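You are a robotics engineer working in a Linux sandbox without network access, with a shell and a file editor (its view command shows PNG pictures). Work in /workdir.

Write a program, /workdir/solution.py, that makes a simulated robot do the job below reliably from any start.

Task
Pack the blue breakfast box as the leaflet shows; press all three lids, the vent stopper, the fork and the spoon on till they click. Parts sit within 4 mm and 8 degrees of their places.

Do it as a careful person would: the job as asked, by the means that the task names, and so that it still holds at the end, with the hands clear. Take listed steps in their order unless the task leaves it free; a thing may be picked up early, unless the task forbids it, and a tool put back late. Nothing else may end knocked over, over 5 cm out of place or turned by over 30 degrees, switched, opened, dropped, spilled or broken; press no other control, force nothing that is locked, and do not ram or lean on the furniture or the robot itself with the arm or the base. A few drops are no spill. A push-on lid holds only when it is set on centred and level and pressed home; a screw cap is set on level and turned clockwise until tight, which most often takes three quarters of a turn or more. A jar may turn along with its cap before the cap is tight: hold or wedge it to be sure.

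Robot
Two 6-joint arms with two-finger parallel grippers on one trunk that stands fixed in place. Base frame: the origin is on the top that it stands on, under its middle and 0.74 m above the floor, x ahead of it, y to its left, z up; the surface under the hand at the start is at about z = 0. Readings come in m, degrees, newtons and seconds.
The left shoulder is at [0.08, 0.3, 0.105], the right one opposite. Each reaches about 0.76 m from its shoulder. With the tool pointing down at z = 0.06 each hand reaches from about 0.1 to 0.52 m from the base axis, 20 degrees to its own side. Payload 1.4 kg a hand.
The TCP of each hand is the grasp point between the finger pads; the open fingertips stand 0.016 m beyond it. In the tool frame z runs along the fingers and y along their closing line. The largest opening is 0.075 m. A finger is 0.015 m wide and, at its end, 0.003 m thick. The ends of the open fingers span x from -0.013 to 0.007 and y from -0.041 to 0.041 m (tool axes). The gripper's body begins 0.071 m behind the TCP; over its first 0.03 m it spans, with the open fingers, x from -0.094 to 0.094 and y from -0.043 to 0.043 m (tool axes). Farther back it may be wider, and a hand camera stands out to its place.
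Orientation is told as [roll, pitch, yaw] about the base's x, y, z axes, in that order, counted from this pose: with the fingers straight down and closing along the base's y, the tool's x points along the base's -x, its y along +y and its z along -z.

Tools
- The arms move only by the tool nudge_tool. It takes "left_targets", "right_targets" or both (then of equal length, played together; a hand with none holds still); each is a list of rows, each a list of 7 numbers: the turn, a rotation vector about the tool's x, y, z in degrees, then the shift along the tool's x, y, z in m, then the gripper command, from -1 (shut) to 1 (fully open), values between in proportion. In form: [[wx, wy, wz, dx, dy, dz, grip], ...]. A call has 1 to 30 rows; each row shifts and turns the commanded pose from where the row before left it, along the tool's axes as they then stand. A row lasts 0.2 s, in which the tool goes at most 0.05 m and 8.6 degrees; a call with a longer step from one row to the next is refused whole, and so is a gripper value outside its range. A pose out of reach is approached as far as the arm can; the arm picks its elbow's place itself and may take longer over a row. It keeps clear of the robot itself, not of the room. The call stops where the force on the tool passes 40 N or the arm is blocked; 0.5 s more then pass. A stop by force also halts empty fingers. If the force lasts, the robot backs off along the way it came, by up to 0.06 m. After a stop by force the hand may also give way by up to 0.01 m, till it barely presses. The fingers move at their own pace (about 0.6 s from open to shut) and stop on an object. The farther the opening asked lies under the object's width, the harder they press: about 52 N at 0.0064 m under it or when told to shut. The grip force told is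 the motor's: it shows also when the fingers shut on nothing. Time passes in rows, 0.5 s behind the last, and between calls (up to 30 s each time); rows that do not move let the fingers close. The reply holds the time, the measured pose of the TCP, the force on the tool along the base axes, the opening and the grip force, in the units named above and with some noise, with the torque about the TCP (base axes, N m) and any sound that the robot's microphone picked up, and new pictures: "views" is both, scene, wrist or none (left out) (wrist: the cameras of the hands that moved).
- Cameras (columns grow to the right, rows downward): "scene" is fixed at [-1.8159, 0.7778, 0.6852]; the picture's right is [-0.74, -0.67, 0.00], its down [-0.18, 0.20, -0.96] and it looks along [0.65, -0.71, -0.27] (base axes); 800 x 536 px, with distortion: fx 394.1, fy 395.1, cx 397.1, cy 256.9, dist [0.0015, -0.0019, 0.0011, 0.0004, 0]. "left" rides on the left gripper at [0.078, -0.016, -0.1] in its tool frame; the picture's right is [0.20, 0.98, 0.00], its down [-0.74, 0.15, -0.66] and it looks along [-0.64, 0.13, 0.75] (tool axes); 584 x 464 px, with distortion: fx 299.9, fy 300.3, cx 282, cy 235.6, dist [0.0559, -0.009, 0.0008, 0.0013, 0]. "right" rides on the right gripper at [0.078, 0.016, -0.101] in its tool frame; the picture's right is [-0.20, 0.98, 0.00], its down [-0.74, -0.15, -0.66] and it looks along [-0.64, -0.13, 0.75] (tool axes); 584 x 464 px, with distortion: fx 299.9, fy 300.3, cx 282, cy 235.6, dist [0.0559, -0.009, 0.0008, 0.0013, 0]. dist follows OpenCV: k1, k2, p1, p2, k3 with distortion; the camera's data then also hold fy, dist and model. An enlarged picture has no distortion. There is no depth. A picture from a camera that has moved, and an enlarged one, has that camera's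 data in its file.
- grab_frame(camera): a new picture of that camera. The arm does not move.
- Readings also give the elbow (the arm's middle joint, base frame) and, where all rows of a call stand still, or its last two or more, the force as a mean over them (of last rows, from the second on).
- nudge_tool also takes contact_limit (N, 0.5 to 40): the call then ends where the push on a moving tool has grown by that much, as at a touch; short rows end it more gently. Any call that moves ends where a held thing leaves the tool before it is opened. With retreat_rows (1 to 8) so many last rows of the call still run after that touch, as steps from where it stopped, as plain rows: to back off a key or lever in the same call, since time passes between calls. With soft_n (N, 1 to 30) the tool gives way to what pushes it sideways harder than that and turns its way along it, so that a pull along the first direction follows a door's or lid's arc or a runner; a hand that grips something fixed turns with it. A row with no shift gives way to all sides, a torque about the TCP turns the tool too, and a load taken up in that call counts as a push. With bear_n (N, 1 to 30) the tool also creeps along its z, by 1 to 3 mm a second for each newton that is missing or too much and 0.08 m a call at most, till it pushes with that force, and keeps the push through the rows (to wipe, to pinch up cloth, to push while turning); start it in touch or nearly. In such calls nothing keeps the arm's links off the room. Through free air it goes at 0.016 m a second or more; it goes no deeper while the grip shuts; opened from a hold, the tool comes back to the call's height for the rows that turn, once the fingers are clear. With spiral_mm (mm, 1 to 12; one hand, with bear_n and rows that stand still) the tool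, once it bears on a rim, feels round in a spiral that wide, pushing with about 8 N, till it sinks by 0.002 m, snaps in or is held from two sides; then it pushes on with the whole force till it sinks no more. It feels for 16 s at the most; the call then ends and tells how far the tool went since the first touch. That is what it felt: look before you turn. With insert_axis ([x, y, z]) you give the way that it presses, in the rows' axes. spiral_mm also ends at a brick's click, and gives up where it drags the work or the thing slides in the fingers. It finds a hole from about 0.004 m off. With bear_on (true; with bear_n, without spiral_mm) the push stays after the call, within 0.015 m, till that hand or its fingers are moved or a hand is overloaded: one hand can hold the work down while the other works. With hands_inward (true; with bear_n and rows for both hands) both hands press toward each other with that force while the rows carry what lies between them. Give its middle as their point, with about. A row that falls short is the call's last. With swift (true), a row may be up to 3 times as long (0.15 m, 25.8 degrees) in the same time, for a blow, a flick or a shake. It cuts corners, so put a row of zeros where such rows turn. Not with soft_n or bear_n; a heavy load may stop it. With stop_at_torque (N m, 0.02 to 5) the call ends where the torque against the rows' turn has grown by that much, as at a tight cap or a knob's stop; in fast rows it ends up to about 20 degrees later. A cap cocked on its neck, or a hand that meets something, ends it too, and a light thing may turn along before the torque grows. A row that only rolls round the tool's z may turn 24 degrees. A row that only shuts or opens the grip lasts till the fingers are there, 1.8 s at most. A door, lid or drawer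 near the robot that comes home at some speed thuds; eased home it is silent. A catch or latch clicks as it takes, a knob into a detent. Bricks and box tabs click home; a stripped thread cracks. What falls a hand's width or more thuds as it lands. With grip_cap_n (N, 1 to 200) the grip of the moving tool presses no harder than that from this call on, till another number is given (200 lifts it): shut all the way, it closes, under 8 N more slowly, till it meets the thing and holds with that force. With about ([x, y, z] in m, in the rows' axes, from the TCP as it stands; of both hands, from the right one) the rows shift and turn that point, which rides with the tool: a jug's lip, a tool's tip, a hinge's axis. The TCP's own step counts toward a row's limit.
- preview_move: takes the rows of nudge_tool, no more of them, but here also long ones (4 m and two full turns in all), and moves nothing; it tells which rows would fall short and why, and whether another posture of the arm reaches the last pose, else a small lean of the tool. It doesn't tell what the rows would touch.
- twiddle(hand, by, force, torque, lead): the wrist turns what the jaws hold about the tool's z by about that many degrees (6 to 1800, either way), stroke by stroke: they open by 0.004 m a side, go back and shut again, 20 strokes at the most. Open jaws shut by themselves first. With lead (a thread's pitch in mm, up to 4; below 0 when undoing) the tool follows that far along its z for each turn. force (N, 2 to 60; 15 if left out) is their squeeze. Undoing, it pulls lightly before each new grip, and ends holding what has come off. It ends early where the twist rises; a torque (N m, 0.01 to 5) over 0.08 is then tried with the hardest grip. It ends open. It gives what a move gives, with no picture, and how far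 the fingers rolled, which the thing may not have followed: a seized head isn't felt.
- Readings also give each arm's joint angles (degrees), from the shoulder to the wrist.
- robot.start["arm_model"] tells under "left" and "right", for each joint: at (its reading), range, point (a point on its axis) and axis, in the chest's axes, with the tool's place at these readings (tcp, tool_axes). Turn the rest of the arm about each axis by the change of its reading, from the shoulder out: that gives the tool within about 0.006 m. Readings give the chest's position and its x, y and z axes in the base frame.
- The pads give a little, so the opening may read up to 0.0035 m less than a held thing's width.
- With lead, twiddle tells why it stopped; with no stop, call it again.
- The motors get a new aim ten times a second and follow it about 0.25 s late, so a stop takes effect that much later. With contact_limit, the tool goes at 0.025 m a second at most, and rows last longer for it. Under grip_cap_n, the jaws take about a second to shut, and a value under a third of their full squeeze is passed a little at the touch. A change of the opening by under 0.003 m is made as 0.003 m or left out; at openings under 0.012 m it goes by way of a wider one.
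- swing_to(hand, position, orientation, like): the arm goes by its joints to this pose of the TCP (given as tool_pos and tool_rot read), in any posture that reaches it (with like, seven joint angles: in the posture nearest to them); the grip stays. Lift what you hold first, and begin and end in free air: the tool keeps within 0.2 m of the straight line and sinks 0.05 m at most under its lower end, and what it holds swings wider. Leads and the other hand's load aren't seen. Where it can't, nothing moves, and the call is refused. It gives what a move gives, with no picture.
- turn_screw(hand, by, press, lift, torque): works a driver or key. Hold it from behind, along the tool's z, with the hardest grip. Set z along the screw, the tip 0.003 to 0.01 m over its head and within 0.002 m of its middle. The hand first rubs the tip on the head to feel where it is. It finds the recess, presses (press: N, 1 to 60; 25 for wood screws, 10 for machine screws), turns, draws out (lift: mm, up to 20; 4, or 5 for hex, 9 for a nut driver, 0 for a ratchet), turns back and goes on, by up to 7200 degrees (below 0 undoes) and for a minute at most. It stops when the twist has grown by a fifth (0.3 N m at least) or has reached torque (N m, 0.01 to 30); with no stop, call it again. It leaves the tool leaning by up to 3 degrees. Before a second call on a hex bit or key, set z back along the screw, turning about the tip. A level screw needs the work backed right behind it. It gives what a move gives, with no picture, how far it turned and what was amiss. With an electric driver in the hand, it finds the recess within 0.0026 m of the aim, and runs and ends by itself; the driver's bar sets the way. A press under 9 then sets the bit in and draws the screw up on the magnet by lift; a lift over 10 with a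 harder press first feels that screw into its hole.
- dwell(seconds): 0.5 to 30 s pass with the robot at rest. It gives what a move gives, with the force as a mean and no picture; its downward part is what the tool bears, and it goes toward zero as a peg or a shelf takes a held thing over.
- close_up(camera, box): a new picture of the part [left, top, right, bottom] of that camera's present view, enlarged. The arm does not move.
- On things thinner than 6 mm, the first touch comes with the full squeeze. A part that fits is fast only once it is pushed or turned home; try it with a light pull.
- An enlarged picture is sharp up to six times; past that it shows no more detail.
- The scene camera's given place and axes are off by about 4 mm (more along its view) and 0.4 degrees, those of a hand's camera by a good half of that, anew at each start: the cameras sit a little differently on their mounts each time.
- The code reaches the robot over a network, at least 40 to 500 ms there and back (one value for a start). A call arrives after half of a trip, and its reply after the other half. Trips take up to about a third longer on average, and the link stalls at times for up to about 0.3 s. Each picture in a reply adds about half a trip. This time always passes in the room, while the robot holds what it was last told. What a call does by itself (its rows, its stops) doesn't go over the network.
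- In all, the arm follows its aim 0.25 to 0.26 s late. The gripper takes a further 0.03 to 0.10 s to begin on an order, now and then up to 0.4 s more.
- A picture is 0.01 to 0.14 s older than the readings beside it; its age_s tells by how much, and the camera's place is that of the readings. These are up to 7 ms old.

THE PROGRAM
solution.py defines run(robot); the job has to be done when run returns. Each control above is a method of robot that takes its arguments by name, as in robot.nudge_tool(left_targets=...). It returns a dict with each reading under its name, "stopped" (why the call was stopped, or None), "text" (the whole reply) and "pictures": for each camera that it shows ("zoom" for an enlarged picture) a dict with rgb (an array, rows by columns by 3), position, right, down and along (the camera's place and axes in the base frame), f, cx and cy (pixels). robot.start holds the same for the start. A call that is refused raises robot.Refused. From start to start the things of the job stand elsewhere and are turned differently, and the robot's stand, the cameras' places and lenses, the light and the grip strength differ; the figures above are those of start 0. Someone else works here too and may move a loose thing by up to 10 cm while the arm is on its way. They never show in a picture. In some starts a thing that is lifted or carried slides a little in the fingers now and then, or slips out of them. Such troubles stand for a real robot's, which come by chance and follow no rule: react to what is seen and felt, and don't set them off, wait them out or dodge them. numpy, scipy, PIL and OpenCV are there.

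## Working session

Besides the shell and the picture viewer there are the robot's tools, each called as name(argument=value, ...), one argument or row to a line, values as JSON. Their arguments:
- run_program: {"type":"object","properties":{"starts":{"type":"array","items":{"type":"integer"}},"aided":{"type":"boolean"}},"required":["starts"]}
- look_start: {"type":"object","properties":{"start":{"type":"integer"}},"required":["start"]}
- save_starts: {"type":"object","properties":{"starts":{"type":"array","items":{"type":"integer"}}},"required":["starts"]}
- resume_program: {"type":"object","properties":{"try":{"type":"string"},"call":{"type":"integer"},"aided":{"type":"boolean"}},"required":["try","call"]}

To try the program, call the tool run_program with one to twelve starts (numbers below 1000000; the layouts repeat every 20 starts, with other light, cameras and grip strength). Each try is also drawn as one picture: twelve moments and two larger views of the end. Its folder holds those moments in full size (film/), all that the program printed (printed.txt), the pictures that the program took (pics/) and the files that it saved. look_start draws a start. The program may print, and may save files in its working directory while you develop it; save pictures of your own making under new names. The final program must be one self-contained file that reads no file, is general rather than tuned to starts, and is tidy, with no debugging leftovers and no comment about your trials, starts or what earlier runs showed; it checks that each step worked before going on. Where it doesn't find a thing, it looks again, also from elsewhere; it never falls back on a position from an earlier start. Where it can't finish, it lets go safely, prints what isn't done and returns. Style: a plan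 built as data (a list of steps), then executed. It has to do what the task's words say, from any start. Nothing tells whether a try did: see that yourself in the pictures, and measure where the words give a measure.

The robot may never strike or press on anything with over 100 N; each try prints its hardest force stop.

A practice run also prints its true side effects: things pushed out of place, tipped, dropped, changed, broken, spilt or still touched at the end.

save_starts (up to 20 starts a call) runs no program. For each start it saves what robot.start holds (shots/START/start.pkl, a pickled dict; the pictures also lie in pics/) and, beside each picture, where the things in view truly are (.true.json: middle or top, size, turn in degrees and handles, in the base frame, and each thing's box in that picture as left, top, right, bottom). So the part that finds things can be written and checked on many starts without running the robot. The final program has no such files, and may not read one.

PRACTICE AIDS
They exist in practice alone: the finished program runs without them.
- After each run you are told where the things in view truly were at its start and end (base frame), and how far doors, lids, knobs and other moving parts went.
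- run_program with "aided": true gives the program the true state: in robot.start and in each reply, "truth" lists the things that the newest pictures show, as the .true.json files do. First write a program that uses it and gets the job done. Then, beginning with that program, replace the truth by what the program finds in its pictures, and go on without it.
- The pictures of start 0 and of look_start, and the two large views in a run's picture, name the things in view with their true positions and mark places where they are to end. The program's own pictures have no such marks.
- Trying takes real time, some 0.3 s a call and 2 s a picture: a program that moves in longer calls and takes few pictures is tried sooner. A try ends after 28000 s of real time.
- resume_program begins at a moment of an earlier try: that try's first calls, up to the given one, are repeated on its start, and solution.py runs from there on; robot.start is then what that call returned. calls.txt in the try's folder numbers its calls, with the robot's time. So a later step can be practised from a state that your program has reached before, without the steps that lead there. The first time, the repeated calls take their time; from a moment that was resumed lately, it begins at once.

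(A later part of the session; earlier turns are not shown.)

```bash
cd /workdir && cat src/e_view.py src/f_calib.py
```

```text
# ------------------------------------------------------------------ pictures

class View:
    """An undistorted picture from a hand camera."""

    def __init__(self, model, q, opening, picture):
        self.model, self.q, self.opening = model, q, opening
        self.rgb = cv2.GaussianBlur(picture['rgb'], (0, 0), 0.6)
        self.f, self.centre = picture['f'], np.array([picture['cx'], picture['cy']])
        self.size = np.array(self.rgb.shape[1::-1])
        self.masks, self.load, self.calibrated = {}, [], False
        self.place(model.tool(self.q) @ model.mount)

    def place(self, camera):
        self.camera, self.eye = camera, camera[:3, 3]
        self.tool = camera @ inverse(self.model.mount)

    def pixels(self, points):
        local = (points - self.eye) @ self.camera[:3, :3]
        return local[..., :2] / np.maximum(local[..., 2:], 1e-3) * self.f + self.centre

    def rays(self, pixels):
        """The ways to these pixels, in the camera's axes."""
        return np.c_[(pixels - self.centre) / self.f, np.ones(len(pixels))]

    def sample(self, image, points):
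        """An image's values at a table of points."""
        return cv2.remap(image, self.pixels(points).astype(np.float32), None, cv2.INTER_LINEAR,
                         borderMode=cv2.BORDER_REPLICATE)

    def shows(self, points, screens, margin=1.5 * MM):
        """Which points are in the picture and clear of the screens, given as (shape, pose)."""
        pixels = self.pixels(points)
        shown = ((pixels > 4) & (pixels < self.size - 5)).all(1)
        for shape, T in screens:
            shown[shown] = ~shape.hides_at(T, self.eye, points[shown], margin)
        return shown

    def hand(self):
        return hand_shapes(self.tool, self.opening) + self.load

    def mask(self, colour):
        """How much each pixel looks like the colour, from 0 to 1."""
        if colour not in self.masks:
            self.masks[colour] = (255 * likeness(self.rgb, self.model.wood, colour)).astype(np.uint8)
        return self.masks[colour].astype(np.float32) / 255


@dataclass
class Guess:
    """A shape's pose, with its doubt about and along the axes of a frame."""
    shape: Shape
    colour: str
    pose: np.ndarray
    doubt: np.ndarray
    frame: np.ndarray = None
    seen: float = 0.0
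    match: float = 0.0
    covariance: np.ndarray = None

    @property
    def middle(self):
        return apply(self.pose, self.shape.middle)[0]

    def covers(self, point):
        return self.shape.distance(apply(inverse(self.pose), point))[0] < 10 * MM


def doubt(lean, yaw, side, height):
    """A doubt from its values in degrees and mm."""
    return np.array([lean * DEG, lean * DEG, yaw * DEG, side * MM, side * MM, height * MM])


def trace(view, guess, screens, reach):
    """Looks for the guess's edges within reach.

    Gives the edge points on the shape, the planes through the eye on which they
    were found, the weight and precision of each, and whether its colour is right.
    """
    shape, T = guess.shape, guess.pose
    index, outward, outer = shape.edges(apply(inverse(T), view.eye)[0], 5 / view.f)
    coarse = reach > 3 * MM
    keep = view.shows(apply(T, shape.points[index]), screens) & (outer | (not coarse))
    if keep.sum() < 3:
        return None
    index, outward, outer = index[keep], outward[keep] @ T[:3, :3].T, outer[keep]
    points, along = apply(T, shape.points[index]), shape.tangents[index] @ T[:3, :3].T
    ray = points - view.eye
    pixel = norm(ray) / view.f
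    span = np.maximum(reach, 4.5 * pixel)
    steps = np.linspace(-1, 1, 29)
    lines = points[:, None] + (span[:, None] * steps)[..., None] * outward[:, None]
    colours = sum(view.sample(view.rgb, lines + side * along[:, None]).astype(np.float32)
                  for side in (-0.7 * MM, 0, 0.7 * MM)) / 3
    like = view.sample(view.mask(guess.colour), lines)
    change = gaussian_filter1d(colours, 1.4, axis=1, order=1) / (colours.mean((1, 2), keepdims=True) + 30)
    if guess.colour not in GREYS:
        change[outer] -= 0.8 * change[outer].mean(2, keepdims=True)
    edge = norm(change)
    drop = np.maximum(-gaussian_filter1d(like, 2.0, axis=1, order=1) * 5, 0)
    signal = drop if coarse else edge
    score = signal if coarse else signal * np.where(outer[:, None], 20 + 40 * drop, 20 - 15 * drop)
    peak = (signal >= np.roll(signal, 1, 1)) & (signal > np.roll(signal, -1, 1)) & (np.abs(steps) < 0.9)
    best = (peak * score * np.exp(-1.5 * steps ** 2)).argmax(1).clip(1, len(steps) - 2)
    before, top, after = (signal[np.arange(len(best)), best + i] for i in (-1, 0, 1))
    offset = steps[best] + (after - before) / np.maximum(2 * top - before - after, 1e-6) / 28
    planes = unit(outward - (offset.clip(-1, 1) * span / (ray * ray).sum(1))[:, None] * ray)
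    lengths = shape.lengths[index] * norm(np.cross(along, unit(ray)))
    found = ramp(score[np.arange(len(best)), best], 0.1, 0.5) * peak.any(1)
    precision = np.hypot(0.3 * reach, 0.6 * pixel)
    right = np.where(outer, like[:, 6:12].max(1), np.nan)
    return shape.points[index], planes @ view.camera[:3, :3], lengths, found, precision, right


def fit(views, guesses, screens=(), reach=10 * MM, loose=(), hand=True):
    """Moves the guesses, and the loose views, until the edges lie on those seen.

    Each has seven unknowns: its turn, its shift and how much larger its outline looks than it is.
    """
    frames = [shift(*g.middle) if g.frame is None else g.frame for g in guesses]
    frames += [frames[0]] * len(loose)
    doubts = np.c_[[g.doubt for g in guesses] + [doubt(0.6, 0.6, 6, 4)] * len(loose), [0.25 * MM] * len(frames)].ravel()
    homes = [g.pose for g in guesses] + [v.camera for v in loose]
    errors = np.zeros((len(frames), 7))
    reaches = [r for r in reach * 0.6 ** np.arange(9) if r > 1.2 * MM] + [1.2 * MM, 1 * MM]
    for reach in reaches:
        traces = []
        for view, (i, guess) in product(views, enumerate(guesses)):
            others = [(g.shape, g.pose) for g in guesses if g is not guess] + (view.hand() if hand else [])
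            traces.append((view, i, trace(view, guess, others + list(screens), reach)))
        for _ in range(3):
            normal, pull = np.diag(doubts ** -2), -errors.ravel() / doubts ** 2
            tally = np.zeros((len(guesses), 4))
            for view, i, (local, planes, lengths, found, precision, right) in (t for t in traces if t[2]):
                points, planes = apply(guesses[i].pose, local), planes @ view.camera[:3, :3].T
                outer = np.isfinite(right)
                miss = (planes * (points - view.eye)).sum(1) + outer * errors[i, 6]
                slope = np.zeros((len(points), len(frames), 7))
                slope[:, i, 6] = outer
                for k, sign in [(i, 1)] + [(len(guesses) + n, -1) for n, v in enumerate(loose) if v is view]:
                    axes, origin = frames[k][:3, :3], frames[k][:3, 3] + frames[k][:3, :3] @ errors[k, 3:6]
                    slope[:, k, :6] = sign * np.c_[np.cross(points - origin, planes) @ axes, planes @ axes]
                slope = slope.reshape(len(points), -1)
                weight = found * lengths / (8 * MM) / (precision ** 2 + miss ** 2)
                normal += slope.T @ (weight[:, None] * slope)
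                pull -= slope.T @ (weight * miss)
                close = np.abs(miss) < 2 * precision
                tally[i] += [lengths.sum(), lengths @ (found * close), lengths @ outer, np.nansum(lengths * right)]
            for k, step in enumerate(np.linalg.solve(normal, pull).reshape(-1, 7)):
                errors[k] = np.r_[rotvec(turn(step[:3]) @ turn(errors[k, :3])), errors[k, 3:] + step[3:]]
                moved = frames[k] @ untwist(errors[k, :6]) @ inverse(frames[k]) @ homes[k]
                if k < len(guesses):
                    guesses[k].pose = moved
                else:
                    loose[k - len(guesses)].place(moved)
    for i, (guess, (seen, found, outer, right)) in enumerate(zip(guesses, tally)):
        guess.seen, guess.match = seen, found / (seen + 1e-9) * (right + 1e-9) / (outer + 1e-9)
        guess.covariance = np.linalg.inv(normal)[7 * i:7 * i + 6, 7 * i:7 * i + 6]


# --------------------------------------------------------------- calibration

def grain(view):
    """Features of the wood: their places on the table, their rays and their descriptors."""
    size, step = 720, 1 * MM
    corner = view.eye[:2] + 0.12 * view.camera[:2, 2] - size * step / 2
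    to_rays = inverse(view.camera)[:3] @ [[step, 0, corner[0]], [0, step, corner[1]], [0, 0, 0], [0, 0, 1]]
    to_pixels = np.array([[view.f, 0, view.centre[0]], [0, view.f, view.centre[1]], [0, 0, 1]]) @ to_rays
    wood, toast = (likeness(cv2.GaussianBlur(view.rgb, (0, 0), 2), view.model.wood, c) for c in ('wood', 'toast'))
    toast = cv2.dilate(cv2.blur(toast, (15, 15)), np.ones((15, 15))) > 0.6
    wood = cv2.erode((wood & ~toast).astype(np.float32), np.ones((5, 5)))
    grey, wood = (cv2.warpPerspective(image, to_pixels, (size, size), flags=cv2.INTER_CUBIC | cv2.WARP_INVERSE_MAP)
                  for image in (np.log(view.rgb.sum(2, dtype=np.float32) + 10), wood))
    rows, columns = np.ogrid[:size, :size]
    wood = ((wood > 0.9) & (to_rays[2, 0] * columns + to_rays[2, 1] * rows + to_rays[2, 2] > 0.05)).astype(np.float32)
    grey -= cv2.GaussianBlur(grey * wood, (0, 0), 8) / (cv2.GaussianBlur(wood, (0, 0), 8) + 1e-4)
    keys, descriptors = cv2.SIFT_create(1200, contrastThreshold=0.01, edgeThreshold=14).detectAndCompute(
        np.clip(128 + 700 * grey * wood, 0, 255).astype(np.uint8), cv2.erode(wood, np.ones((7, 7))).astype(np.uint8))
    spots = np.array([k.pt for k in keys]).reshape(-1, 2)
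    rays = np.c_[spots, np.ones(len(spots))] @ to_rays.T
    return spots * step + corner, rays / rays[:, 2:], descriptors


def common_grain(views):
    """Spots of the table seen twice: the numbers of the two views and the two rays."""
    features, matcher, pairs = [grain(view) for view in views], cv2.BFMatcher(), []
    for (i, first), (j, second) in combinations(enumerate(features), 2):
        near = cdist(first[0], second[0]) < 0.08
        if near.sum() < 100:
            continue
        best = matcher.knnMatch(first[2], second[2], k=2, mask=near.astype(np.uint8))
        both = np.array([(m[0].queryIdx, m[0].trainIdx) for m in best
                         if len(m) == 2 and m[0].distance < 0.8 * m[1].distance], int).reshape(-1, 2)
        both = both[np.unique(second[0][both[:, 1]], axis=0, return_index=True)[1]]
        if len(both) >= 16:
            agree = cv2.findHomography(first[0][both[:, 0]], second[0][both[:, 1]], cv2.RANSAC, 1.2 * MM)[1]
            both = both[agree.ravel() > 0]
        if len(both) >= 16:
            pairs += [(i, j, first[1][a], second[1][b]) for a, b in both[::1 + len(both) // 40]]
    return [np.array(column) for column in zip(*pairs)]


def mount_by_fingers(views):
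    """The mount's error as the open fingertips show it, and the root of its weight."""
    view = copy(views[0])
    view.rgb, view.masks = np.mean([v.rgb for v in views], axis=0).astype(np.uint8), {}
    tips = Guess(FINGERTIPS, 'dark', view.tool, Model.DOUBT[12:18], view.camera)
    fit([view], [tips], reach=7 * MM, hand=False)
    mount = inverse(tips.pose) @ view.camera
    weight = np.linalg.inv(tips.covariance) - np.diag(tips.doubt ** -2 * 0.999)
    return twist(inverse(view.model.told_mount) @ mount), np.linalg.cholesky(weight).T * (tips.match > 0.3)


def calibrate(sets):
    """Fits each arm's model to its set of views, so that all agree on the table's grain."""
    views, models = sum(sets, []), [own[0].model for own in sets]
    for model, own in zip(models, sets):
        model.wood = wood_colour([view.rgb for view in own])
    fingers = [mount_by_fingers(own) for own in sets]
    first, second, first_rays, second_rays = common_grain(views) or [np.zeros(0, int)] * 2 + [np.zeros((0, 3))] * 2
    count = len(models) * len(Model.USUAL)

    def cameras(x):
        for model, errors in zip(models, x[:count].reshape(len(models), -1)):
            model.set(Model.USUAL + Model.DOUBT * errors)
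        T = np.concatenate([m.tool(np.array([v.q for v in own])) @ m.mount for m, own in zip(models, sets)])
        own = x[count:].reshape(-1, 6) * doubt(0.08, 0.1, 0.4, 0.4)
        T[:, :3, :3] = Rotation.from_rotvec(own[:, :3]).as_matrix() @ T[:, :3, :3]
        T[:, :3, 3] += own[:, 3:]
        return T

    def misses(x, leniency):
        T = cameras(x)
        ways = np.einsum('nij,nj->ni', T[first, :3, :3], first_rays)
        spots = T[first, :3, 3] - ways * T[first, 2, 3:] / ways[:, 2:]
        seen = np.einsum('nji,nj->ni', T[second, :3, :3], spots - T[second, :3, 3])
        miss = (seen / seen[:, 2:] - second_rays)[:, :2].ravel() / 0.0015
        mounts = [root @ (m.errors[12:18] - mount) for m, (mount, root) in zip(models, fingers)]
        return np.concatenate([miss / (1 + miss ** 2 / 4) ** leniency, x, *mounts])

    x = np.zeros(count + 6 * len(views))
    for leniency in (0.33, 0.45):
        x = least_squares(misses, x, args=(leniency,), max_nfev=20, ftol=1e-4).x
    for view, camera in zip(views, cameras(x)):
        view.place(camera)
        view.calibrated = True
```

```bash
cd /workdir && cat src/g_world.py
```

```text
# ------------------------------------------------------------- finding things

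CELL = 3 * MM
CORNER, CELLS = np.array([-0.09, -0.75]), (270, 500)
FLOORS = np.array([0, 10]) * MM
CLUTTER = 50 * MM


@dataclass(eq=False)
class Thing:
    """A thing on the table. It is lost if it has to be looked for, and doubtful if it needs a closer look."""
    name: str
    kind: Kind
    colour: str
    pose: np.ndarray = None
    parent: 'Thing' = None
    seat: np.ndarray = None
    lost: bool = False
    doubtful: bool = True
    taken: bool = False

    @property
    def root(self):
        return self.parent.root if self.parent else self

    @property
    def base(self):
        """The large thing that this is, or that it sits in."""
        return self if self.kind.shape.radius > 0.1 else self.parent.base

    @property
    def middle(self):
        return apply(self.pose, self.kind.shape.middle)[0]

    @property
    def stands(self):
        """The fixtures that it rests in, until it is first taken."""
        return [(shape, self.pose @ T) for shape, T in self.kind.stands if not self.taken]

    def join(self, parent, seat):
        """Makes it a part of the parent; its seat is kept in the frame of the large thing that this sits in."""
        self.parent, self.seat = parent, seat if parent is parent.base else parent.seat @ seat


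def plan_map(views, colour, z, screens=()):
    """How well the views agree that the colour is at height z, for each cell of the table."""
    total, weights = np.zeros((2, *CELLS[::-1]), np.float32)
    rows, columns = np.ogrid[:CELLS[1], :CELLS[0]]
    for view in views:
        to_rays = inverse(view.camera)[:3] @ [[CELL, 0, CORNER[0]], [0, CELL, CORNER[1]], [0, 0, z], [0, 0, 1]]
        to_pixels = np.array([[view.f, 0, view.centre[0]], [0, view.f, view.centre[1]], [0, 0, 1]]) @ to_rays
        free = np.ones(view.size[::-1], np.float32)
        for shape, T in view.hand() + list(screens):
            for solid in shape.solids:
                cv2.fillConvexPoly(free, cv2.convexHull(view.pixels(apply(T, solid)).astype(np.int32)), 0)
        like, free = (cv2.warpPerspective(image, to_pixels, CELLS, flags=cv2.INTER_LINEAR | cv2.WARP_INVERSE_MAP)
                      for image in (cv2.blur(view.mask(colour), (3, 3)), cv2.erode(free, np.ones((7, 7)))))
        depth = to_rays[2, 0] * columns + to_rays[2, 1] * rows + to_rays[2, 2]
        away = np.hypot(columns * CELL + CORNER[0] - view.eye[0], rows * CELL + CORNER[1] - view.eye[1])
        weight = free * (depth > 0.02) / (1 + (away / 0.3) ** 4)
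        total += like * weight
        weights += weight
    return total / (weights + 0.05)


def footprint(shape, T, corner=CORNER, size=CELLS):
    """The cells that a shape covers."""
    image = np.zeros(size[::-1], np.float32)
    for solid in [shape.corners] if shape is BOX else shape.solids:
        outline = np.round((apply(T, solid)[:, :2] - corner) / CELL * 16).astype(np.int32)
        cv2.fillConvexPoly(image, cv2.convexHull(outline), 1, shift=4)
    return image


def cells(points):
    """The rows and columns of the cells under the points."""
    index = ((points[..., :2] - CORNER) / CELL).astype(int).clip(0, np.array(CELLS) - 1)
    return index[..., 1], index[..., 0]


def headroom(relief, points):
    """For each set of points, its least height over the relief."""
    return (points[..., 2] - relief[cells(points)]).min(-1)


def seeds(votes, shape, period, count):
    """The poses at which the shape's footprint fits the votes best."""
    size = int(shape.radius / CELL) + 7
    yaws = np.linspace(-period / 2, period / 2, int(period * shape.radius / (8 * MM)) + 1, endpoint=False)
    best, best_yaw = np.zeros((2, *votes.shape), np.float32)
    for yaw in yaws:
        inside = footprint(shape, spin(2, yaw), -size * CELL, (2 * size + 1,) * 2)
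        around = cv2.dilate(inside, np.ones((9, 9))) - cv2.dilate(inside, np.ones((3, 3)))
        pattern = inside / inside.sum() - 0.7 * around / around.sum()
        score = cv2.filter2D(votes, -1, pattern, borderType=cv2.BORDER_CONSTANT)
        best_yaw[score > best] = yaw
        best = np.maximum(best, score)
    found, top = [], best.max()
    while len(found) < count and best.max() > max(0.12, top / 3):
        row, column = np.unravel_index(best.argmax(), best.shape)
        found.append(shift(*CORNER + CELL * np.array([column, row])) @ spin(2, best_yaw[row, column]))
        cv2.circle(best, (int(column), int(row)), max(size // 2, 8), 0, -1)
    return found


def nearest(views, point, count=5):
    """The views that show the point from closest by."""
    shown = [v for v in views if v.shows(point[None], [(PALM, v.tool)])[0] and norm(v.eye - point) < 0.55]
    return sorted(shown, key=lambda v: norm(v.eye - point) / v.f)[:count]


def contrast(views, kind, T):
    """How much the pairs of marks differ in lightness; on a thin plate they show from one side only."""
    total, screens = 0, [] if kind.stable else [(kind.shape, T)]
    for view, pairs in product(views, kind.marks):
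        points = apply(T, pairs)
        shown = view.shows(points.reshape(-1, 3), view.hand() + screens, -0.5 * MM).reshape(-1, 2).all(1)
        light = np.log(view.sample(view.rgb, points).sum(2, dtype=float) + 30)
        total += abs(shown @ (light[:, 0] - light[:, 1])) * view.f / norm(view.eye - points[0, 0])
    return total


def merit(guess, demand=0.7):
    """A match counts for less where little of the shape was seen."""
    return guess.match * guess.seen / (guess.seen + demand * guess.shape.radius)


class World:
    """The things on the table and where they are thought to be."""

    def __init__(self, things):
        self.things = {name: Thing(name, KINDS[kind], colour) for name, kind, colour in things}
        self.fixtures = []
        self.table, self.bare, self.clutter = np.zeros((3, *CELLS[::-1]), np.float32)

    def __getitem__(self, name):
        return self.things[name]

    def shapes(self, *without):
        """Everything but the things given, as (shape, pose)."""
        placed = [t for t in self.things.values() if t.pose is not None]
        fixtures = sum((t.stands for t in placed), self.fixtures)
        return fixtures + [(t.kind.shape, t.pose) for t in placed if t not in without]

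    def take(self, thing):
        """Parts a thing from what it rests in."""
        self.fixtures += thing.stands
        thing.taken, thing.parent = True, None

    def family(self, thing):
        """The thing and all that is packed together with it."""
        return [other for other in self.things.values() if other.root is thing.root]

    def move(self, thing, T):
        """Gives a thing a new pose and carries its family along."""
        for other in self.family(thing):
            if other is not thing:
                other.pose = T @ inverse(thing.pose) @ other.pose
        thing.pose = T

    def over_box(self, point, margin=15 * MM):
        box = self['box'].pose
        return box is not None and (np.abs(apply(inverse(box), point)[0]) < BOX.high + [margin, margin, 0.1]).all()

    def tint(self, thing, T):
        """The colour to look for at the pose T; the box's light takes the yellow out of toast."""
        return 'warm' if thing.colour == 'toast' and self.over_box(T[:3, 3]) else thing.colour

    def screens(self, *without):
        """The shapes that may hide something."""
        return [(shape, T) for shape, T in self.shapes(*without) if shape not in (BOARD, FOOT, HOLDER, RAIL)]

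    def boards(self):
        """The cells that the boards cover."""
        return sum((footprint(*item) for item in self.shapes() if item[0] is BOARD), np.zeros_like(self.table)) > 0

    def survey(self, views):
        """Maps the table and looks for all things, the large ones first."""
        wooden = (plan_map(views, 'wood', 0) > 0.7).astype(np.uint8)
        self.bare = cv2.morphologyEx(wooden, cv2.MORPH_OPEN, np.ones((9, 9)))
        self.table = cv2.fillConvexPoly(np.zeros_like(self.table), cv2.convexHull(cv2.findNonZero(self.bare)), 1)
        self.table = cv2.erode(self.table, np.ones((11, 11)))
        for large, small in ((1, 0.25), (0.25, 0.1), (0.1, 0.04), (0.04, 0)):
            self.search([t for t in self.things.values() if large > t.kind.shape.radius > small], views)
        for thing in self.things.values():
            thing.lost = thing.pose is None and thing.kind.shape not in (BOARD, LEAFLET)
        unknown = self.table * (1 - self.bare) * (sum(footprint(*item) for item in self.shapes()) == 0)
        self.clutter = cv2.dilate(cv2.morphologyEx(unknown, cv2.MORPH_OPEN, np.ones((15, 15))), np.ones((9, 9)))

    def search(self, things, views, refuted=()):
        """Looks all over the views, except at the refuted points, for the things; gives those that were found."""
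        lost = [other for thing in things for other in self.family(thing)]
        tried = {key: [g for g in self.candidates(thing, views, lost)
                       if merit(g, 4) > 0.2 and all(norm(g.middle - point) > 15 * MM for point in refuted)]
                 for key, thing in {(t.kind, t.colour): t for t in things}.items()}
        found = []
        for colour in sorted({t.colour for t in things}):
            rivals = [t for t in things if t.colour == colour]
            choices = [{t: g for t, g in zip(rivals, guesses) if g}
                       for guesses in product(*(tried[t.kind, colour] + [None] for t in rivals))]
            choices = [c for c in choices if not any(a.covers(b.middle) for a, b in permutations(c.values(), 2))]
            for thing, guess in max(choices, key=lambda c: sum(merit(g, 4) ** 2 for g in c.values())).items():
                self.move(thing, self.way_round(thing, guess.pose, views))
                found.append(thing)
        for thing in found:
            guess = self.measure(thing, views, thing.pose, 3 * MM, self.family(thing))
            guess = guess if thing.parent else self.settle(thing, views, guess)
            self.move(thing, guess.pose)
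            thing.doubtful = thing.kind.portable and (guess.match < thing.kind.sure or lean_of(thing.pose) > 30 * DEG)
            note('search', thing.name, thing.pose[:3, 3] * 1000, lean_of(thing.pose) / DEG, guess)
        return found

    def way_round(self, thing, T, views):
        """T or T half a turn round, whichever the thing's marks speak for."""
        ways = [T, T @ spin(2, HALF)] if thing.kind.marks else [T]
        if len(self.family(thing)) > 1:
            return max(ways, key=lambda T: T[:3, 0] @ thing.pose[:3, 0])
        near = nearest(views, apply(T, thing.kind.shape.middle)[0], 8)
        return max(ways, key=lambda T: contrast(near, thing.kind, T))

    def candidates(self, thing, views, lost):
        """Fits a thing at each place where its colour shows and no other thing accounts for that."""
        kind = thing.kind
        floor = thing.pose[2, 3] if thing.parent else kind.floor * MM
        prints = [(shape, T) for shape, T in self.shapes(*lost) if shape is LEAFLET]
        colour = thing.colour if kind.stable else 'ridge'
        votes = plan_map(views, colour, floor + kind.level * MM, prints) * self.table
        if kind.stands and not thing.lost:
            votes *= self.boards()
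        for other in self.things.values():
            if other not in lost and other.pose is not None and other.kind.shape is not BOARD:
                if other.colour == thing.colour or other.kind.shape is LEAFLET:
                    votes *= 1 - cv2.dilate(footprint(other.kind.shape, other.pose), np.ones((5, 5)))
        places = seeds(votes, kind.shape, min(kind.period, HALF), 6 if kind.stable else 10)
        if kind.period == WHOLE and not kind.marks:
            places += [T @ spin(2, HALF) for T in places]
        return [self.measure(thing, views, shift(z=floor) @ T, kind.reach * MM, lost) for T in places]

    def measure(self, thing, views, T, reach, without):
        """Fits a thing to the views, beginning at the pose T."""
        kind = thing.kind
        guess = Guess(kind.shape, self.tint(thing, T), T, doubt(kind.lean, 10, 20, 1 + min(kind.lean * 2, 5)))
        return self.fitted(guess, views, reach, without)

    def fitted(self, guess, views, reach, without):
        """Fits a guess to the nearest views, of which those that were not calibrated may give a little."""
        near = [copy(view) for view in (views if guess.shape.radius > 0.2 else nearest(views, guess.middle))]
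        fit(near, [guess], self.screens(*without), reach, [view for view in near if not view.calibrated])
        return guess

    def orient(self, thing, views):
        """Fits a thing to close views in each way that it may lie; gives the best fit."""
        kind, starts = thing.kind, [thing.pose]
        unsure = [t for t in self.things.values() if t is thing or t.doubtful and t.kind.portable]
        if not kind.stable:
            starts += [thing.pose @ shift(y=y * MM) for y in range(-180, 181, 8)]
        elif not kind.period:
            starts += [shift(*thing.middle) @ spin(2, yaw) @ pose(rest[:3, :3]) @ shift(*-kind.shape.middle)
                       for rest in kind.rests for yaw in np.arange(0, kind.period_at(rest) or 0.1, 45 * DEG)]
        else:
            starts += [thing.pose @ shift(x * MM) @ spin(2, yaw) for x in (-15, 15) for yaw in (0, HALF)]
        guesses = [self.measure(thing, views, T, kind.reach * MM, unsure) for T in starts]
        guesses = [max(same, key=merit) for rest in range(len(kind.rests))
                   if (same := [g for g in guesses if kind.rest_of(g.pose) == rest])]
        guesses = [self.settle(thing, views, self.measure(thing, views, g.pose, 3 * MM, unsure)) for g in guesses]
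        note('orient', thing.name, *[w for g in guesses for w in (lean_of(g.pose) / DEG, g)])
        return max(guesses, key=lambda g: g.seen * (g.match - 0.4) * (1.1 if kind.rest_of(g.pose) == 0 else 1))

    def settle(self, thing, views, guess):
        """The guess laid flat on the nearest floor, if that fits the views about as well."""
        kind, shape = thing.kind, thing.kind.shape
        rest = kind.rests[kind.rest_of(guess.pose)]
        axis = 0 if abs(rest[2, 2]) > 0.9 else 2
        T = spin(2, yaw_of(guess.pose[:, axis:]) - yaw_of(rest[:, axis:])) @ rest
        offset = guess.middle - apply(T, shape.middle)[0]
        boxed = shape.radius < 0.1 and self.over_box(guess.middle, 0)
        floors = self['box'].pose[2:3, 3] + 4 * MM if boxed else np.r_[FLOORS, [kind.floor * MM] * bool(kind.stands)]
        likely = FLOORS[int(self.boards()[cells(guess.middle)])]
        offset[2] = floors[np.argmin(np.abs(floors - offset[2]) - 5 * MM * (floors == likely))]
        flat = Guess(shape, guess.colour, shift(*offset) @ T, doubt(0.05, 5, 5, 0.3))
        self.fitted(flat, views, 5 * MM, [thing])
        return flat if flat.match > guess.match - 0.04 and shape.radius < 0.2 else guess

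    def relief(self, thing):
        """The height of what stands on each cell of the table, but for the thing."""
        known = [footprint(shape, T) * apply(T, shape.corners)[:, 2].max() for shape, T in self.shapes(thing)]
        return np.max(known + [self.clutter * CLUTTER], axis=0)

    def spots(self, thing, rest):
        """Poses in which a thing could be laid on a free, flat piece of the table or a board."""
        shape, size = thing.kind.shape, int(thing.kind.shape.radius / CELL) + 8
        boards = self.boards()
        free = sum(footprint(*item) for item in self.shapes(thing) if item[0] is not BOARD) == 0
        found = []
        for T in spin(2, np.arange(0, thing.kind.period_at(rest) or 0.1, 30 * DEG)) @ rest:
            room = cv2.dilate(footprint(shape, T, -size * CELL, (2 * size + 1,) * 2), np.ones((9, 9))).astype(np.uint8)
            for floor, flat in zip(FLOORS, (~boards & (self.bare > 0), boards)):
                fits = cv2.erode((flat & free).astype(np.uint8), room)[::8, ::8]
                found += [shift(*CORNER + 8 * CELL * cell, floor) @ T for cell in np.argwhere(fits.T)]
        return np.array(found).reshape(-1, 4, 4)
```

```bash
cd /workdir && cat src/d_tint.py src/h_arm.py
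```

```text
# ------------------------------------------------------------------- colours

GREYS = ('dark', 'grey', 'pale', 'white')
WOOD_OVER_HAND = np.array([3.0, 2.45, 1.87])
RED_BY_YELLOW = np.array([(-0.3, -0.23), (0, 0), (0.25, 0.03), (0.35, 0.3), (0.8, 0.45)]).T


def wood_colour(pictures):
    """The wood's colour in one camera, whose white balance shows on the grey hand at the pictures' lower edge."""
    hand = np.mean([rgb[-40:, 200:-200] for rgb in pictures], axis=(0, 1, 2))
    colours = np.vstack([rgb[::4, ::4] for rgb in pictures])
    return np.median(colours[likeness(colours, hand * WOOD_OVER_HAND, 'wood')], axis=0)


def likeness(rgb, wood, colour):
    """How much each pixel looks like the colour, judged against the wood in the same camera.

    Where the red is burnt out, it is told from the other two colours.
    """
    rgb = cv2.GaussianBlur(rgb, (0, 0), 0.7)
    r, g, b = np.moveaxis(np.log((rgb + np.float32(4)) / np.float32(wood + 4)), -1, 0)
    red, yellow, light, burnt = r - g, g - b, g, rgb[..., 0] > 245
    red[burnt] = np.maximum(red[burnt], np.interp(yellow[burnt], *RED_BY_YELLOW))
    warm, hue = red + yellow, yellow - red
    grey = ramp(warm, -0.12, -0.25) * ramp(warm, -1.05, -0.9)
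    orange = ramp(red - 0.35 * yellow, 0.08, 0.15) * ramp(red, 0.08, 0.18)
    return {
        'wood': lambda: (warm > -0.28) & (warm < 0.48) & (red > -0.13) & (red < 0.38) & (light > -1.1),
        'dark': lambda: ramp(light, -0.2, -0.8),
        'grey': lambda: grey * ramp(hue, 0.45, 0.3),
        'pale': lambda: grey * ramp(light - np.minimum(warm + 0.5, 0) * 2, -0.55, -0.2),
        'white': lambda: grey * ramp(light, -0.1, 0.2),
        'ridge': lambda: grey * ramp(light - cv2.morphologyEx(light, cv2.MORPH_OPEN, np.ones((11, 11))), 0.05, 0.3),
        'warm': lambda: ramp(warm, -0.3, -0.1) * ramp(light, -1.6, -1.2),
        'blue': lambda: ramp(warm, -0.55, -0.8),
        'green': lambda: ramp(hue, 0.3, 0.55) * ramp(red, -0.08, -0.18),
        'red': lambda: ramp(hue, -0.3, -0.55),
        'orange': lambda: orange * ramp(hue, -0.38, -0.22),
        'toast': lambda: ramp(hue, 0.04, 0.09) * ramp(yellow, -0.06, 0) * ramp(red, -0.28, -0.18) * (1 - orange),
    }[colour]()


# -------------------------------------------------------------------- moving

OPEN, SLACK = 0.075, 0.8
FINGER_SKIN = FINGERS[0].skin(3 * MM)
BODY_SKIN = np.vstack([PALM.skin(15 * MM), BRACKET.skin(15 * MM)])
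LINK_SKIN = LINK.skin(30 * MM)
TIPS = shift(z=16 * MM)
CLASPS = [(0, 3.2), (2, 3.2), (-2, 3.2), (2, 2), (-2, 1.5), (3, 1), (-3, 0)]
CARRY = np.radians([-18, 100, 84])
MIRROR = {'left': np.ones(6), 'right': np.array([-1, 1, 1, 1, -1, -1])}


def gaps(points, shapes, limit, table=True):
    """For each set of points, its least distance from the table and the shapes, up to a limit."""
    least = np.minimum(points[..., 2] + (not table), limit)
    low, high = points.min((0, 1)) - limit, points.max((0, 1)) + limit
    for shape, T in shapes:
        corners = apply(T, shape.corners)
        if (corners.min(0) < high).all() and (corners.max(0) > low).all():
            local = apply(inverse(T), points)
            near = ((local > shape.low - limit) & (local < shape.high + limit)).all(-1)
            least[near] = np.minimum(least[near], shape.distance(local[near]))
    return least.min(1)


class Arm:
    """One arm. Poses are true poses of the tool, as the calibrated model gives them."""

    def __init__(self, robot, hand):
        self.robot, self.hand = robot, hand
        self.model = Model(robot.start, hand)
        self.reply = robot.start
        self.aim, self.opening = read_pose(robot.start, hand), OPEN
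        self.held, self.in_hand, self.gripped, self.snapped = None, None, 0.0, False
        picture = robot.start['pictures'][hand]
        self.size, self.f = np.array(picture['rgb'].shape[1::-1]), picture['f']

    def reading(self, name):
        return self.reply[f'{self.hand}_{name}']

    @property
    def q(self):
        return self.model.chain.solve(read_pose(self.reply, self.hand))

    @property
    def tool(self):
        return self.model.tool(self.q)

    @cached_property
    def stances(self):
        """Many postures with the hand over the table, and the camera's pose in each."""
        low, high = np.radians([(-100, -60, 45, 120, -70, -110), (70, 50, 150, 200, 70, 110)])
        q = np.random.default_rng(0).uniform(low, high, (300000, 6)) * MIRROR[self.hand]
        q[:, 3] -= q[:, 1] + q[:, 2]
        wrists = self.model.chain.frames(q)[3][:, :3, 3] - self.model.chain.base
        q = q[(self.margin(q) > 4 * DEG) & (wrists[:, 0] * np.cos(q[:, 0]) + wrists[:, 1] * np.sin(q[:, 0]) > 0.08)]
        tools = self.model.tool(q)
        high = tools[:, 2, 3] > 0.09
        return q[high], tools[high] @ self.model.mount

    def links(self, q):
        """The poses of the pieces that make up the arm from the shoulder to the wrist."""
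        shoulder, elbow, end = (self.model.foot @ T for T in self.model.chain.frames(q)[:3])
        return [shoulder @ shift(z=0.15), elbow, elbow @ shift(z=0.14), end @ shift(z=-0.02)]

    def shapes(self, q=None):
        """The shapes of the arm and its load, now or in the posture q."""
        q = self.q if q is None else q
        tool = self.model.tool(q)
        load = [(self.held.kind.shape, tool @ self.in_hand)] if self.held else []
        return hand_shapes(tool, self.reading('width')) + [(BRACKET, tool)] + [(LINK, T) for T in self.links(q)] + load

    def skin(self, q, opening, load=()):
        """Points on the arm, and on its load, for each posture."""
        tool, finger = self.model.tool(q), FINGER_SKIN + np.multiply.outer(opening, [[0, 0.5, 0]])
        hand = [apply(tool, points) for points in (finger, finger * [1, -1, 1], BODY_SKIN, *load)]
        return np.concatenate(hand + [apply(T, LINK_SKIN) for T in self.links(q)], axis=1)

    def margin(self, q):
        """How far the joints are from their limits, and the elbow from straight."""
        low, high = self.model.chain.limits.T
        straight = q[..., 2] - self.model.chain.crank - 20 * DEG
        return np.nan_to_num(np.minimum(np.minimum(q - low, high - q).min(-1), straight), nan=-1)

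    def mind_load(self, slipped):
        """Keeps track of the load. After a slip, or if they are slack, the fingers get time to shut."""
        for wait in (slipped, False):
            if wait or self.reading('gripper_force') < SLACK:
                self.reply = self.robot.nudge_tool(**{self.hand + '_targets': [[0] * 6 + [-1]] * 12})
        self.held.pose = self.tool @ self.in_hand
        if self.reading('width') < 0.3 * self.gripped:
            self.held.lost, self.held = True, None
            self.rise(HOVER)
            raise Setback('the hand is empty')

    def row(self, step):
        return [*np.degrees(step[:3]).tolist(), *step[3:].tolist(), 2 * min(self.opening / OPEN, 1) - 1]

    def send(self, path, touching=False, **options):
        """Leads the tool through read poses; gives why it was stopped, if it was.

        In free air the steps count from where the tool is, which makes up for its sag;
        in touch they count from where it was last aimed.
        """
        rows, last = [], self.aim if touching else read_pose(self.reply, self.hand)
        for T in path:
            whole = twist(inverse(last) @ T)
            count = int(max(norm(whole[:3]) / (8 * DEG), norm(whole[3:]) / 0.045)) + 1
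            for i in range(count):
                rows.append(self.row(twist(inverse(untwist(whole * i / count)) @ untwist(whole * (i + 1) / count))))
            last = T
        for i in range(0, len(rows), 30):
            self.reply = self.robot.nudge_tool(**{self.hand + '_targets': rows[i:i + 30]}, **options)
            self.snapped |= any(word in str(self.reply.get('heard')) for word in ('snap', 'click'))
            stopped = self.reply['stopped']
            self.aim = read_pose(self.reply, self.hand) if stopped else last
            slipped = 'left the tool' in str(stopped)
            if self.held:
                self.mind_load(slipped)
            if slipped:
                return self.send(path[np.abs(path - self.aim).sum((1, 2)).argmin():], touching=touching, **options)
            if stopped:
                return stopped

    def follow(self, joints, **options):
        if (self.margin(joints) < -15 * DEG).any():
            raise Setback('a pose is out of reach')
        return self.send(self.model.chain.forward(joints), **options)

    def grip(self, opening, **options):
        self.opening = opening
        return self.send([self.aim], touching=True, **options)

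    def clasp(self, kind, T, width):
        """Shuts the fingers on a part, with the tool at T; tells whether they have stopped on something as wide as it.

        A soft part holds only once it has given way. Met flat, it stops the fingers too soon, so they try again aslant.
        From then on they are told to stay wide enough not to dent it.
        """
        wide = self.opening
        for roll, give in CLASPS if kind.soft else CLASPS[:1]:
            if roll:
                self.grip(wide)
                self.plumb(T @ TIPS @ spin(0, roll * DEG) @ inverse(TIPS), contact_limit=15)
            for _ in range(2):
                self.grip(0)
            less = width - self.reading('width')
            if less > give * MM:
                break
        self.opening = kind.least * MM
        most = min((14 if kind.soft else 6) * MM, 0.7 * width)
        return self.reading('gripper_force') > SLACK and -4 * MM < less < most

    def reach_to(self, point):
        return norm(self.model.chain.base - point)

    def height_over(self, T):
        return self.tool[2, 3] - T[2, 3]

    def plumb(self, T, step=5 * MM, way=UP, **options):
        """Moves the tool onto the line that leads up from T this way, and then along it to T."""
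        height = self.height_over(T)
        heights = np.linspace(height, 0, int(abs(height) / step) + 2)[1:]
        return self.follow(self.model.joints(np.array([shift(*z * way) @ T for z in heights])), **options)

    def above(self, T, height):
        """The pose T lifted by this height, or as far as the joints let it."""
        poses = np.array([shift(z=z) @ T for z in np.arange(height, -5 * MM, -5 * MM).clip(0)])
        return poses[np.argmax(np.r_[self.margin(self.model.joints(poses[:-1])) > 0, True])]

    def rise(self, height, step=12 * MM):
        self.plumb(self.above(self.tool, max(height, 1 * MM)), step)

    def lower(self, T, *pauses, way=UP):
        """Lowers the tool gently onto T, setting it in line at each pause; gives how far above T it ends.

        Friction can stop the arm too, so a stop counts only if a short push gets no further.
        """
        for pause in [p for p in pauses if p < self.height_over(T) - 1 * MM] + [0]:
            goal = shift(*pause * way) @ T
            while self.plumb(goal, way=way, contact_limit=15) and self.height_over(goal) > 2 * MM:
                before = self.height_over(goal)
                self.plumb(shift(*max(before - 6 * MM, 0) * way) @ goal, way=way)
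                if before - self.height_over(goal) < 2.5 * MM or self.height_over(goal) < 2 * MM:
                    break
            if self.height_over(goal) > 3 * MM:
                self.ease()
                break
        return self.height_over(T)

    def press(self):
        """Pushes the load straight down, harder and harder, until it snaps in."""
        q, chain = self.q, self.model.chain
        wind_up = chain.wind_up(q, self.in_hand[:3, 3])
        for force in range(10, 71, 5):
            if self.snapped or self.send([chain.forward(q + force * wind_up)] * 2, touching=True):
                break
            note('press', force, twist(inverse(chain.forward(q)) @ chain.forward(self.q)))
            if self.reading('ft_force')[2] > 36:
                break
        self.ease()

    def ease(self):
        """Takes the push off."""
        self.send([read_pose(self.reply, self.hand)] * 2, touching=True)

    def roomiest(self, T, width, shapes):
        """The opening at which the fingers, with the tool at T, are farthest from both a part and the shapes."""
        plays = np.arange(1.5, 7, 0.5) * MM
        fingers = np.array([FINGER_SKIN + [0, width / 2 + play, 0] for play in plays])
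        room = gaps(apply(T, np.concatenate([fingers, fingers * [1, -1, 1]], axis=1)), shapes, 8 * MM, table=False)
        return max(width + 2 * plays[np.minimum(np.minimum.accumulate(room), plays).argmax()], 12.5 * MM)

    def berth(self, tools):
        """How far the palm is from the nearer shoulder, and from the pole."""
        palm = (inverse(self.model.foot) @ tools)[..., :3, :] @ [-0.023, 0, -0.068, 1]
        aside = norm(np.abs(palm[..., :2]) - np.abs(self.model.chain.base[:2]))
        return np.hypot(aside, (palm[..., 2] - 0.075).clip(0)), norm(palm[..., :2])

    def cramped(self, tools):
        """Whether the robot, which keeps a wide berth of itself, might balk at any of the tool poses."""
        return np.min(self.berth(tools)) < 0.2

    def balks(self, joints):
        """The postures of a way that the robot would stop short of, numbered from its end."""
        poses = self.model.chain.forward(np.vstack([self.q, joints]))
        rows = [self.row(twist(step))[:6] + [1] for step in inverse(poses[:-1]) @ poses[1:]]
        try:
            preview = self.robot.preview_move(**{self.hand + '_targets': rows})
        except self.robot.Refused:
            return set()
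        short = re.search(r'short: row ([\d, ]+)', preview['text'])
        note('allows', self.hand, poses[-1, :3, 3] * 1000, short and short.string[:150])
        return {len(rows) - int(row) for row in short[1].split(',')} if short else set()

    def tightness(self, T):
        """A cost if the robot only just lets the tool come down on T, and inf if it doesn't."""
        around = [shift(x * MM, y * MM) @ T for x, y in ((5, 0), (0, 5), (-5, 0), (0, -5))]
        descent = [self.above(T, HOVER), self.above(T, HOVER / 2), shift(z=-4 * MM) @ T]
        joints = self.model.joints(np.array(descent + around))
        balks = self.balks(np.vstack([np.linspace(self.q, self.lifted(joints[0], 0.5), 6)[1:], joints]))
        return np.inf if balks & {4, 5, 6} else 4 * bool(balks & {0, 1, 2, 3})

    def lifted(self, q, share):
        """The posture q with the hand drawn up and in."""
        return np.r_[q[0], q[1:4] + share * (CARRY - q[1:4]), q[4:]]

    def outside(self, q, way):
        """The posture q, with the hand moved this way if it is cramped there."""
        tool = self.model.tool(q)
        moved = self.model.joints(shift(*way) @ tool)
        return moved if any(way) and self.cramped(tool) and self.margin(moved) > 0 else q

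    def route(self, goal, shapes):
        """A way through joint space that keeps clear of the shapes and the robot, lifted as far as that takes."""
        load = [apply(self.in_hand, self.held.kind.shape.skin(10 * MM))] if self.held else []
        start, pace, routes = self.q, 0.05 if self.held else 0.09, []
        opening = max(self.opening, self.reading('width'))
        for way, lift in product([(0, 0, 0), (0.12, 0, 0.02), (0.06, 0, 0.12)], (0, 0.1, 0.2, 0.35, 0.6, 1)):
            first, last = self.outside(start, way), self.outside(goal, way)
            corners = [start, first, self.lifted(first, lift), self.lifted(last, lift), last, goal]
            path = np.vstack([np.linspace(a, b, int(np.abs(b - a).max() / pace) + 2)[1:]
                              for a, b in zip(corners, corners[1:]) if (a != b).any()])
            if any(np.array_equal(path, tried) for _, tried in routes):
                continue
            room = gaps(self.skin(np.vstack([start, path]), opening, load), shapes, 30 * MM)
            steps = np.arange(len(room))
            wanted = np.minimum(np.minimum(room[0] + 4 * MM * steps, room[-1] + 4 * MM * steps[::-1]), 28 * MM)
            spare = (room - wanted).min() + 3 * MM
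            if self.cramped(self.model.tool(path)) and self.balks(path[::-(len(path) // 30 + 1)][::-1]) - {0}:
                spare = min(spare, 0) - 25 * MM
            routes.append((spare, path))
            if spare > 0:
                break
        return max(routes, key=lambda route: route[0])[1]

    def look(self, points=None):
        """A picture, enlarged to the points if there are any."""
        low, high = np.zeros(2), self.size
        if points is not None:
            local = apply(inverse(self.tool @ self.model.mount), points)
            pixels = local[:, :2] / local[:, 2:].clip(1e-3) * self.f + self.size / 2
            half = self.size * np.clip((np.ptp(pixels, axis=0) / self.size).max() / 2 + 0.06, 0.15, 0.5)
            middle = np.clip((pixels.min(0) + pixels.max(0)) / 2, half, self.size - half)
            low, high = middle - half, middle + half
        picture = self.robot.close_up(camera=self.hand, box=np.r_[low, high].astype(int).tolist())['pictures']['zoom']
        return View(self.model, self.q, self.reading('width'), picture)
```

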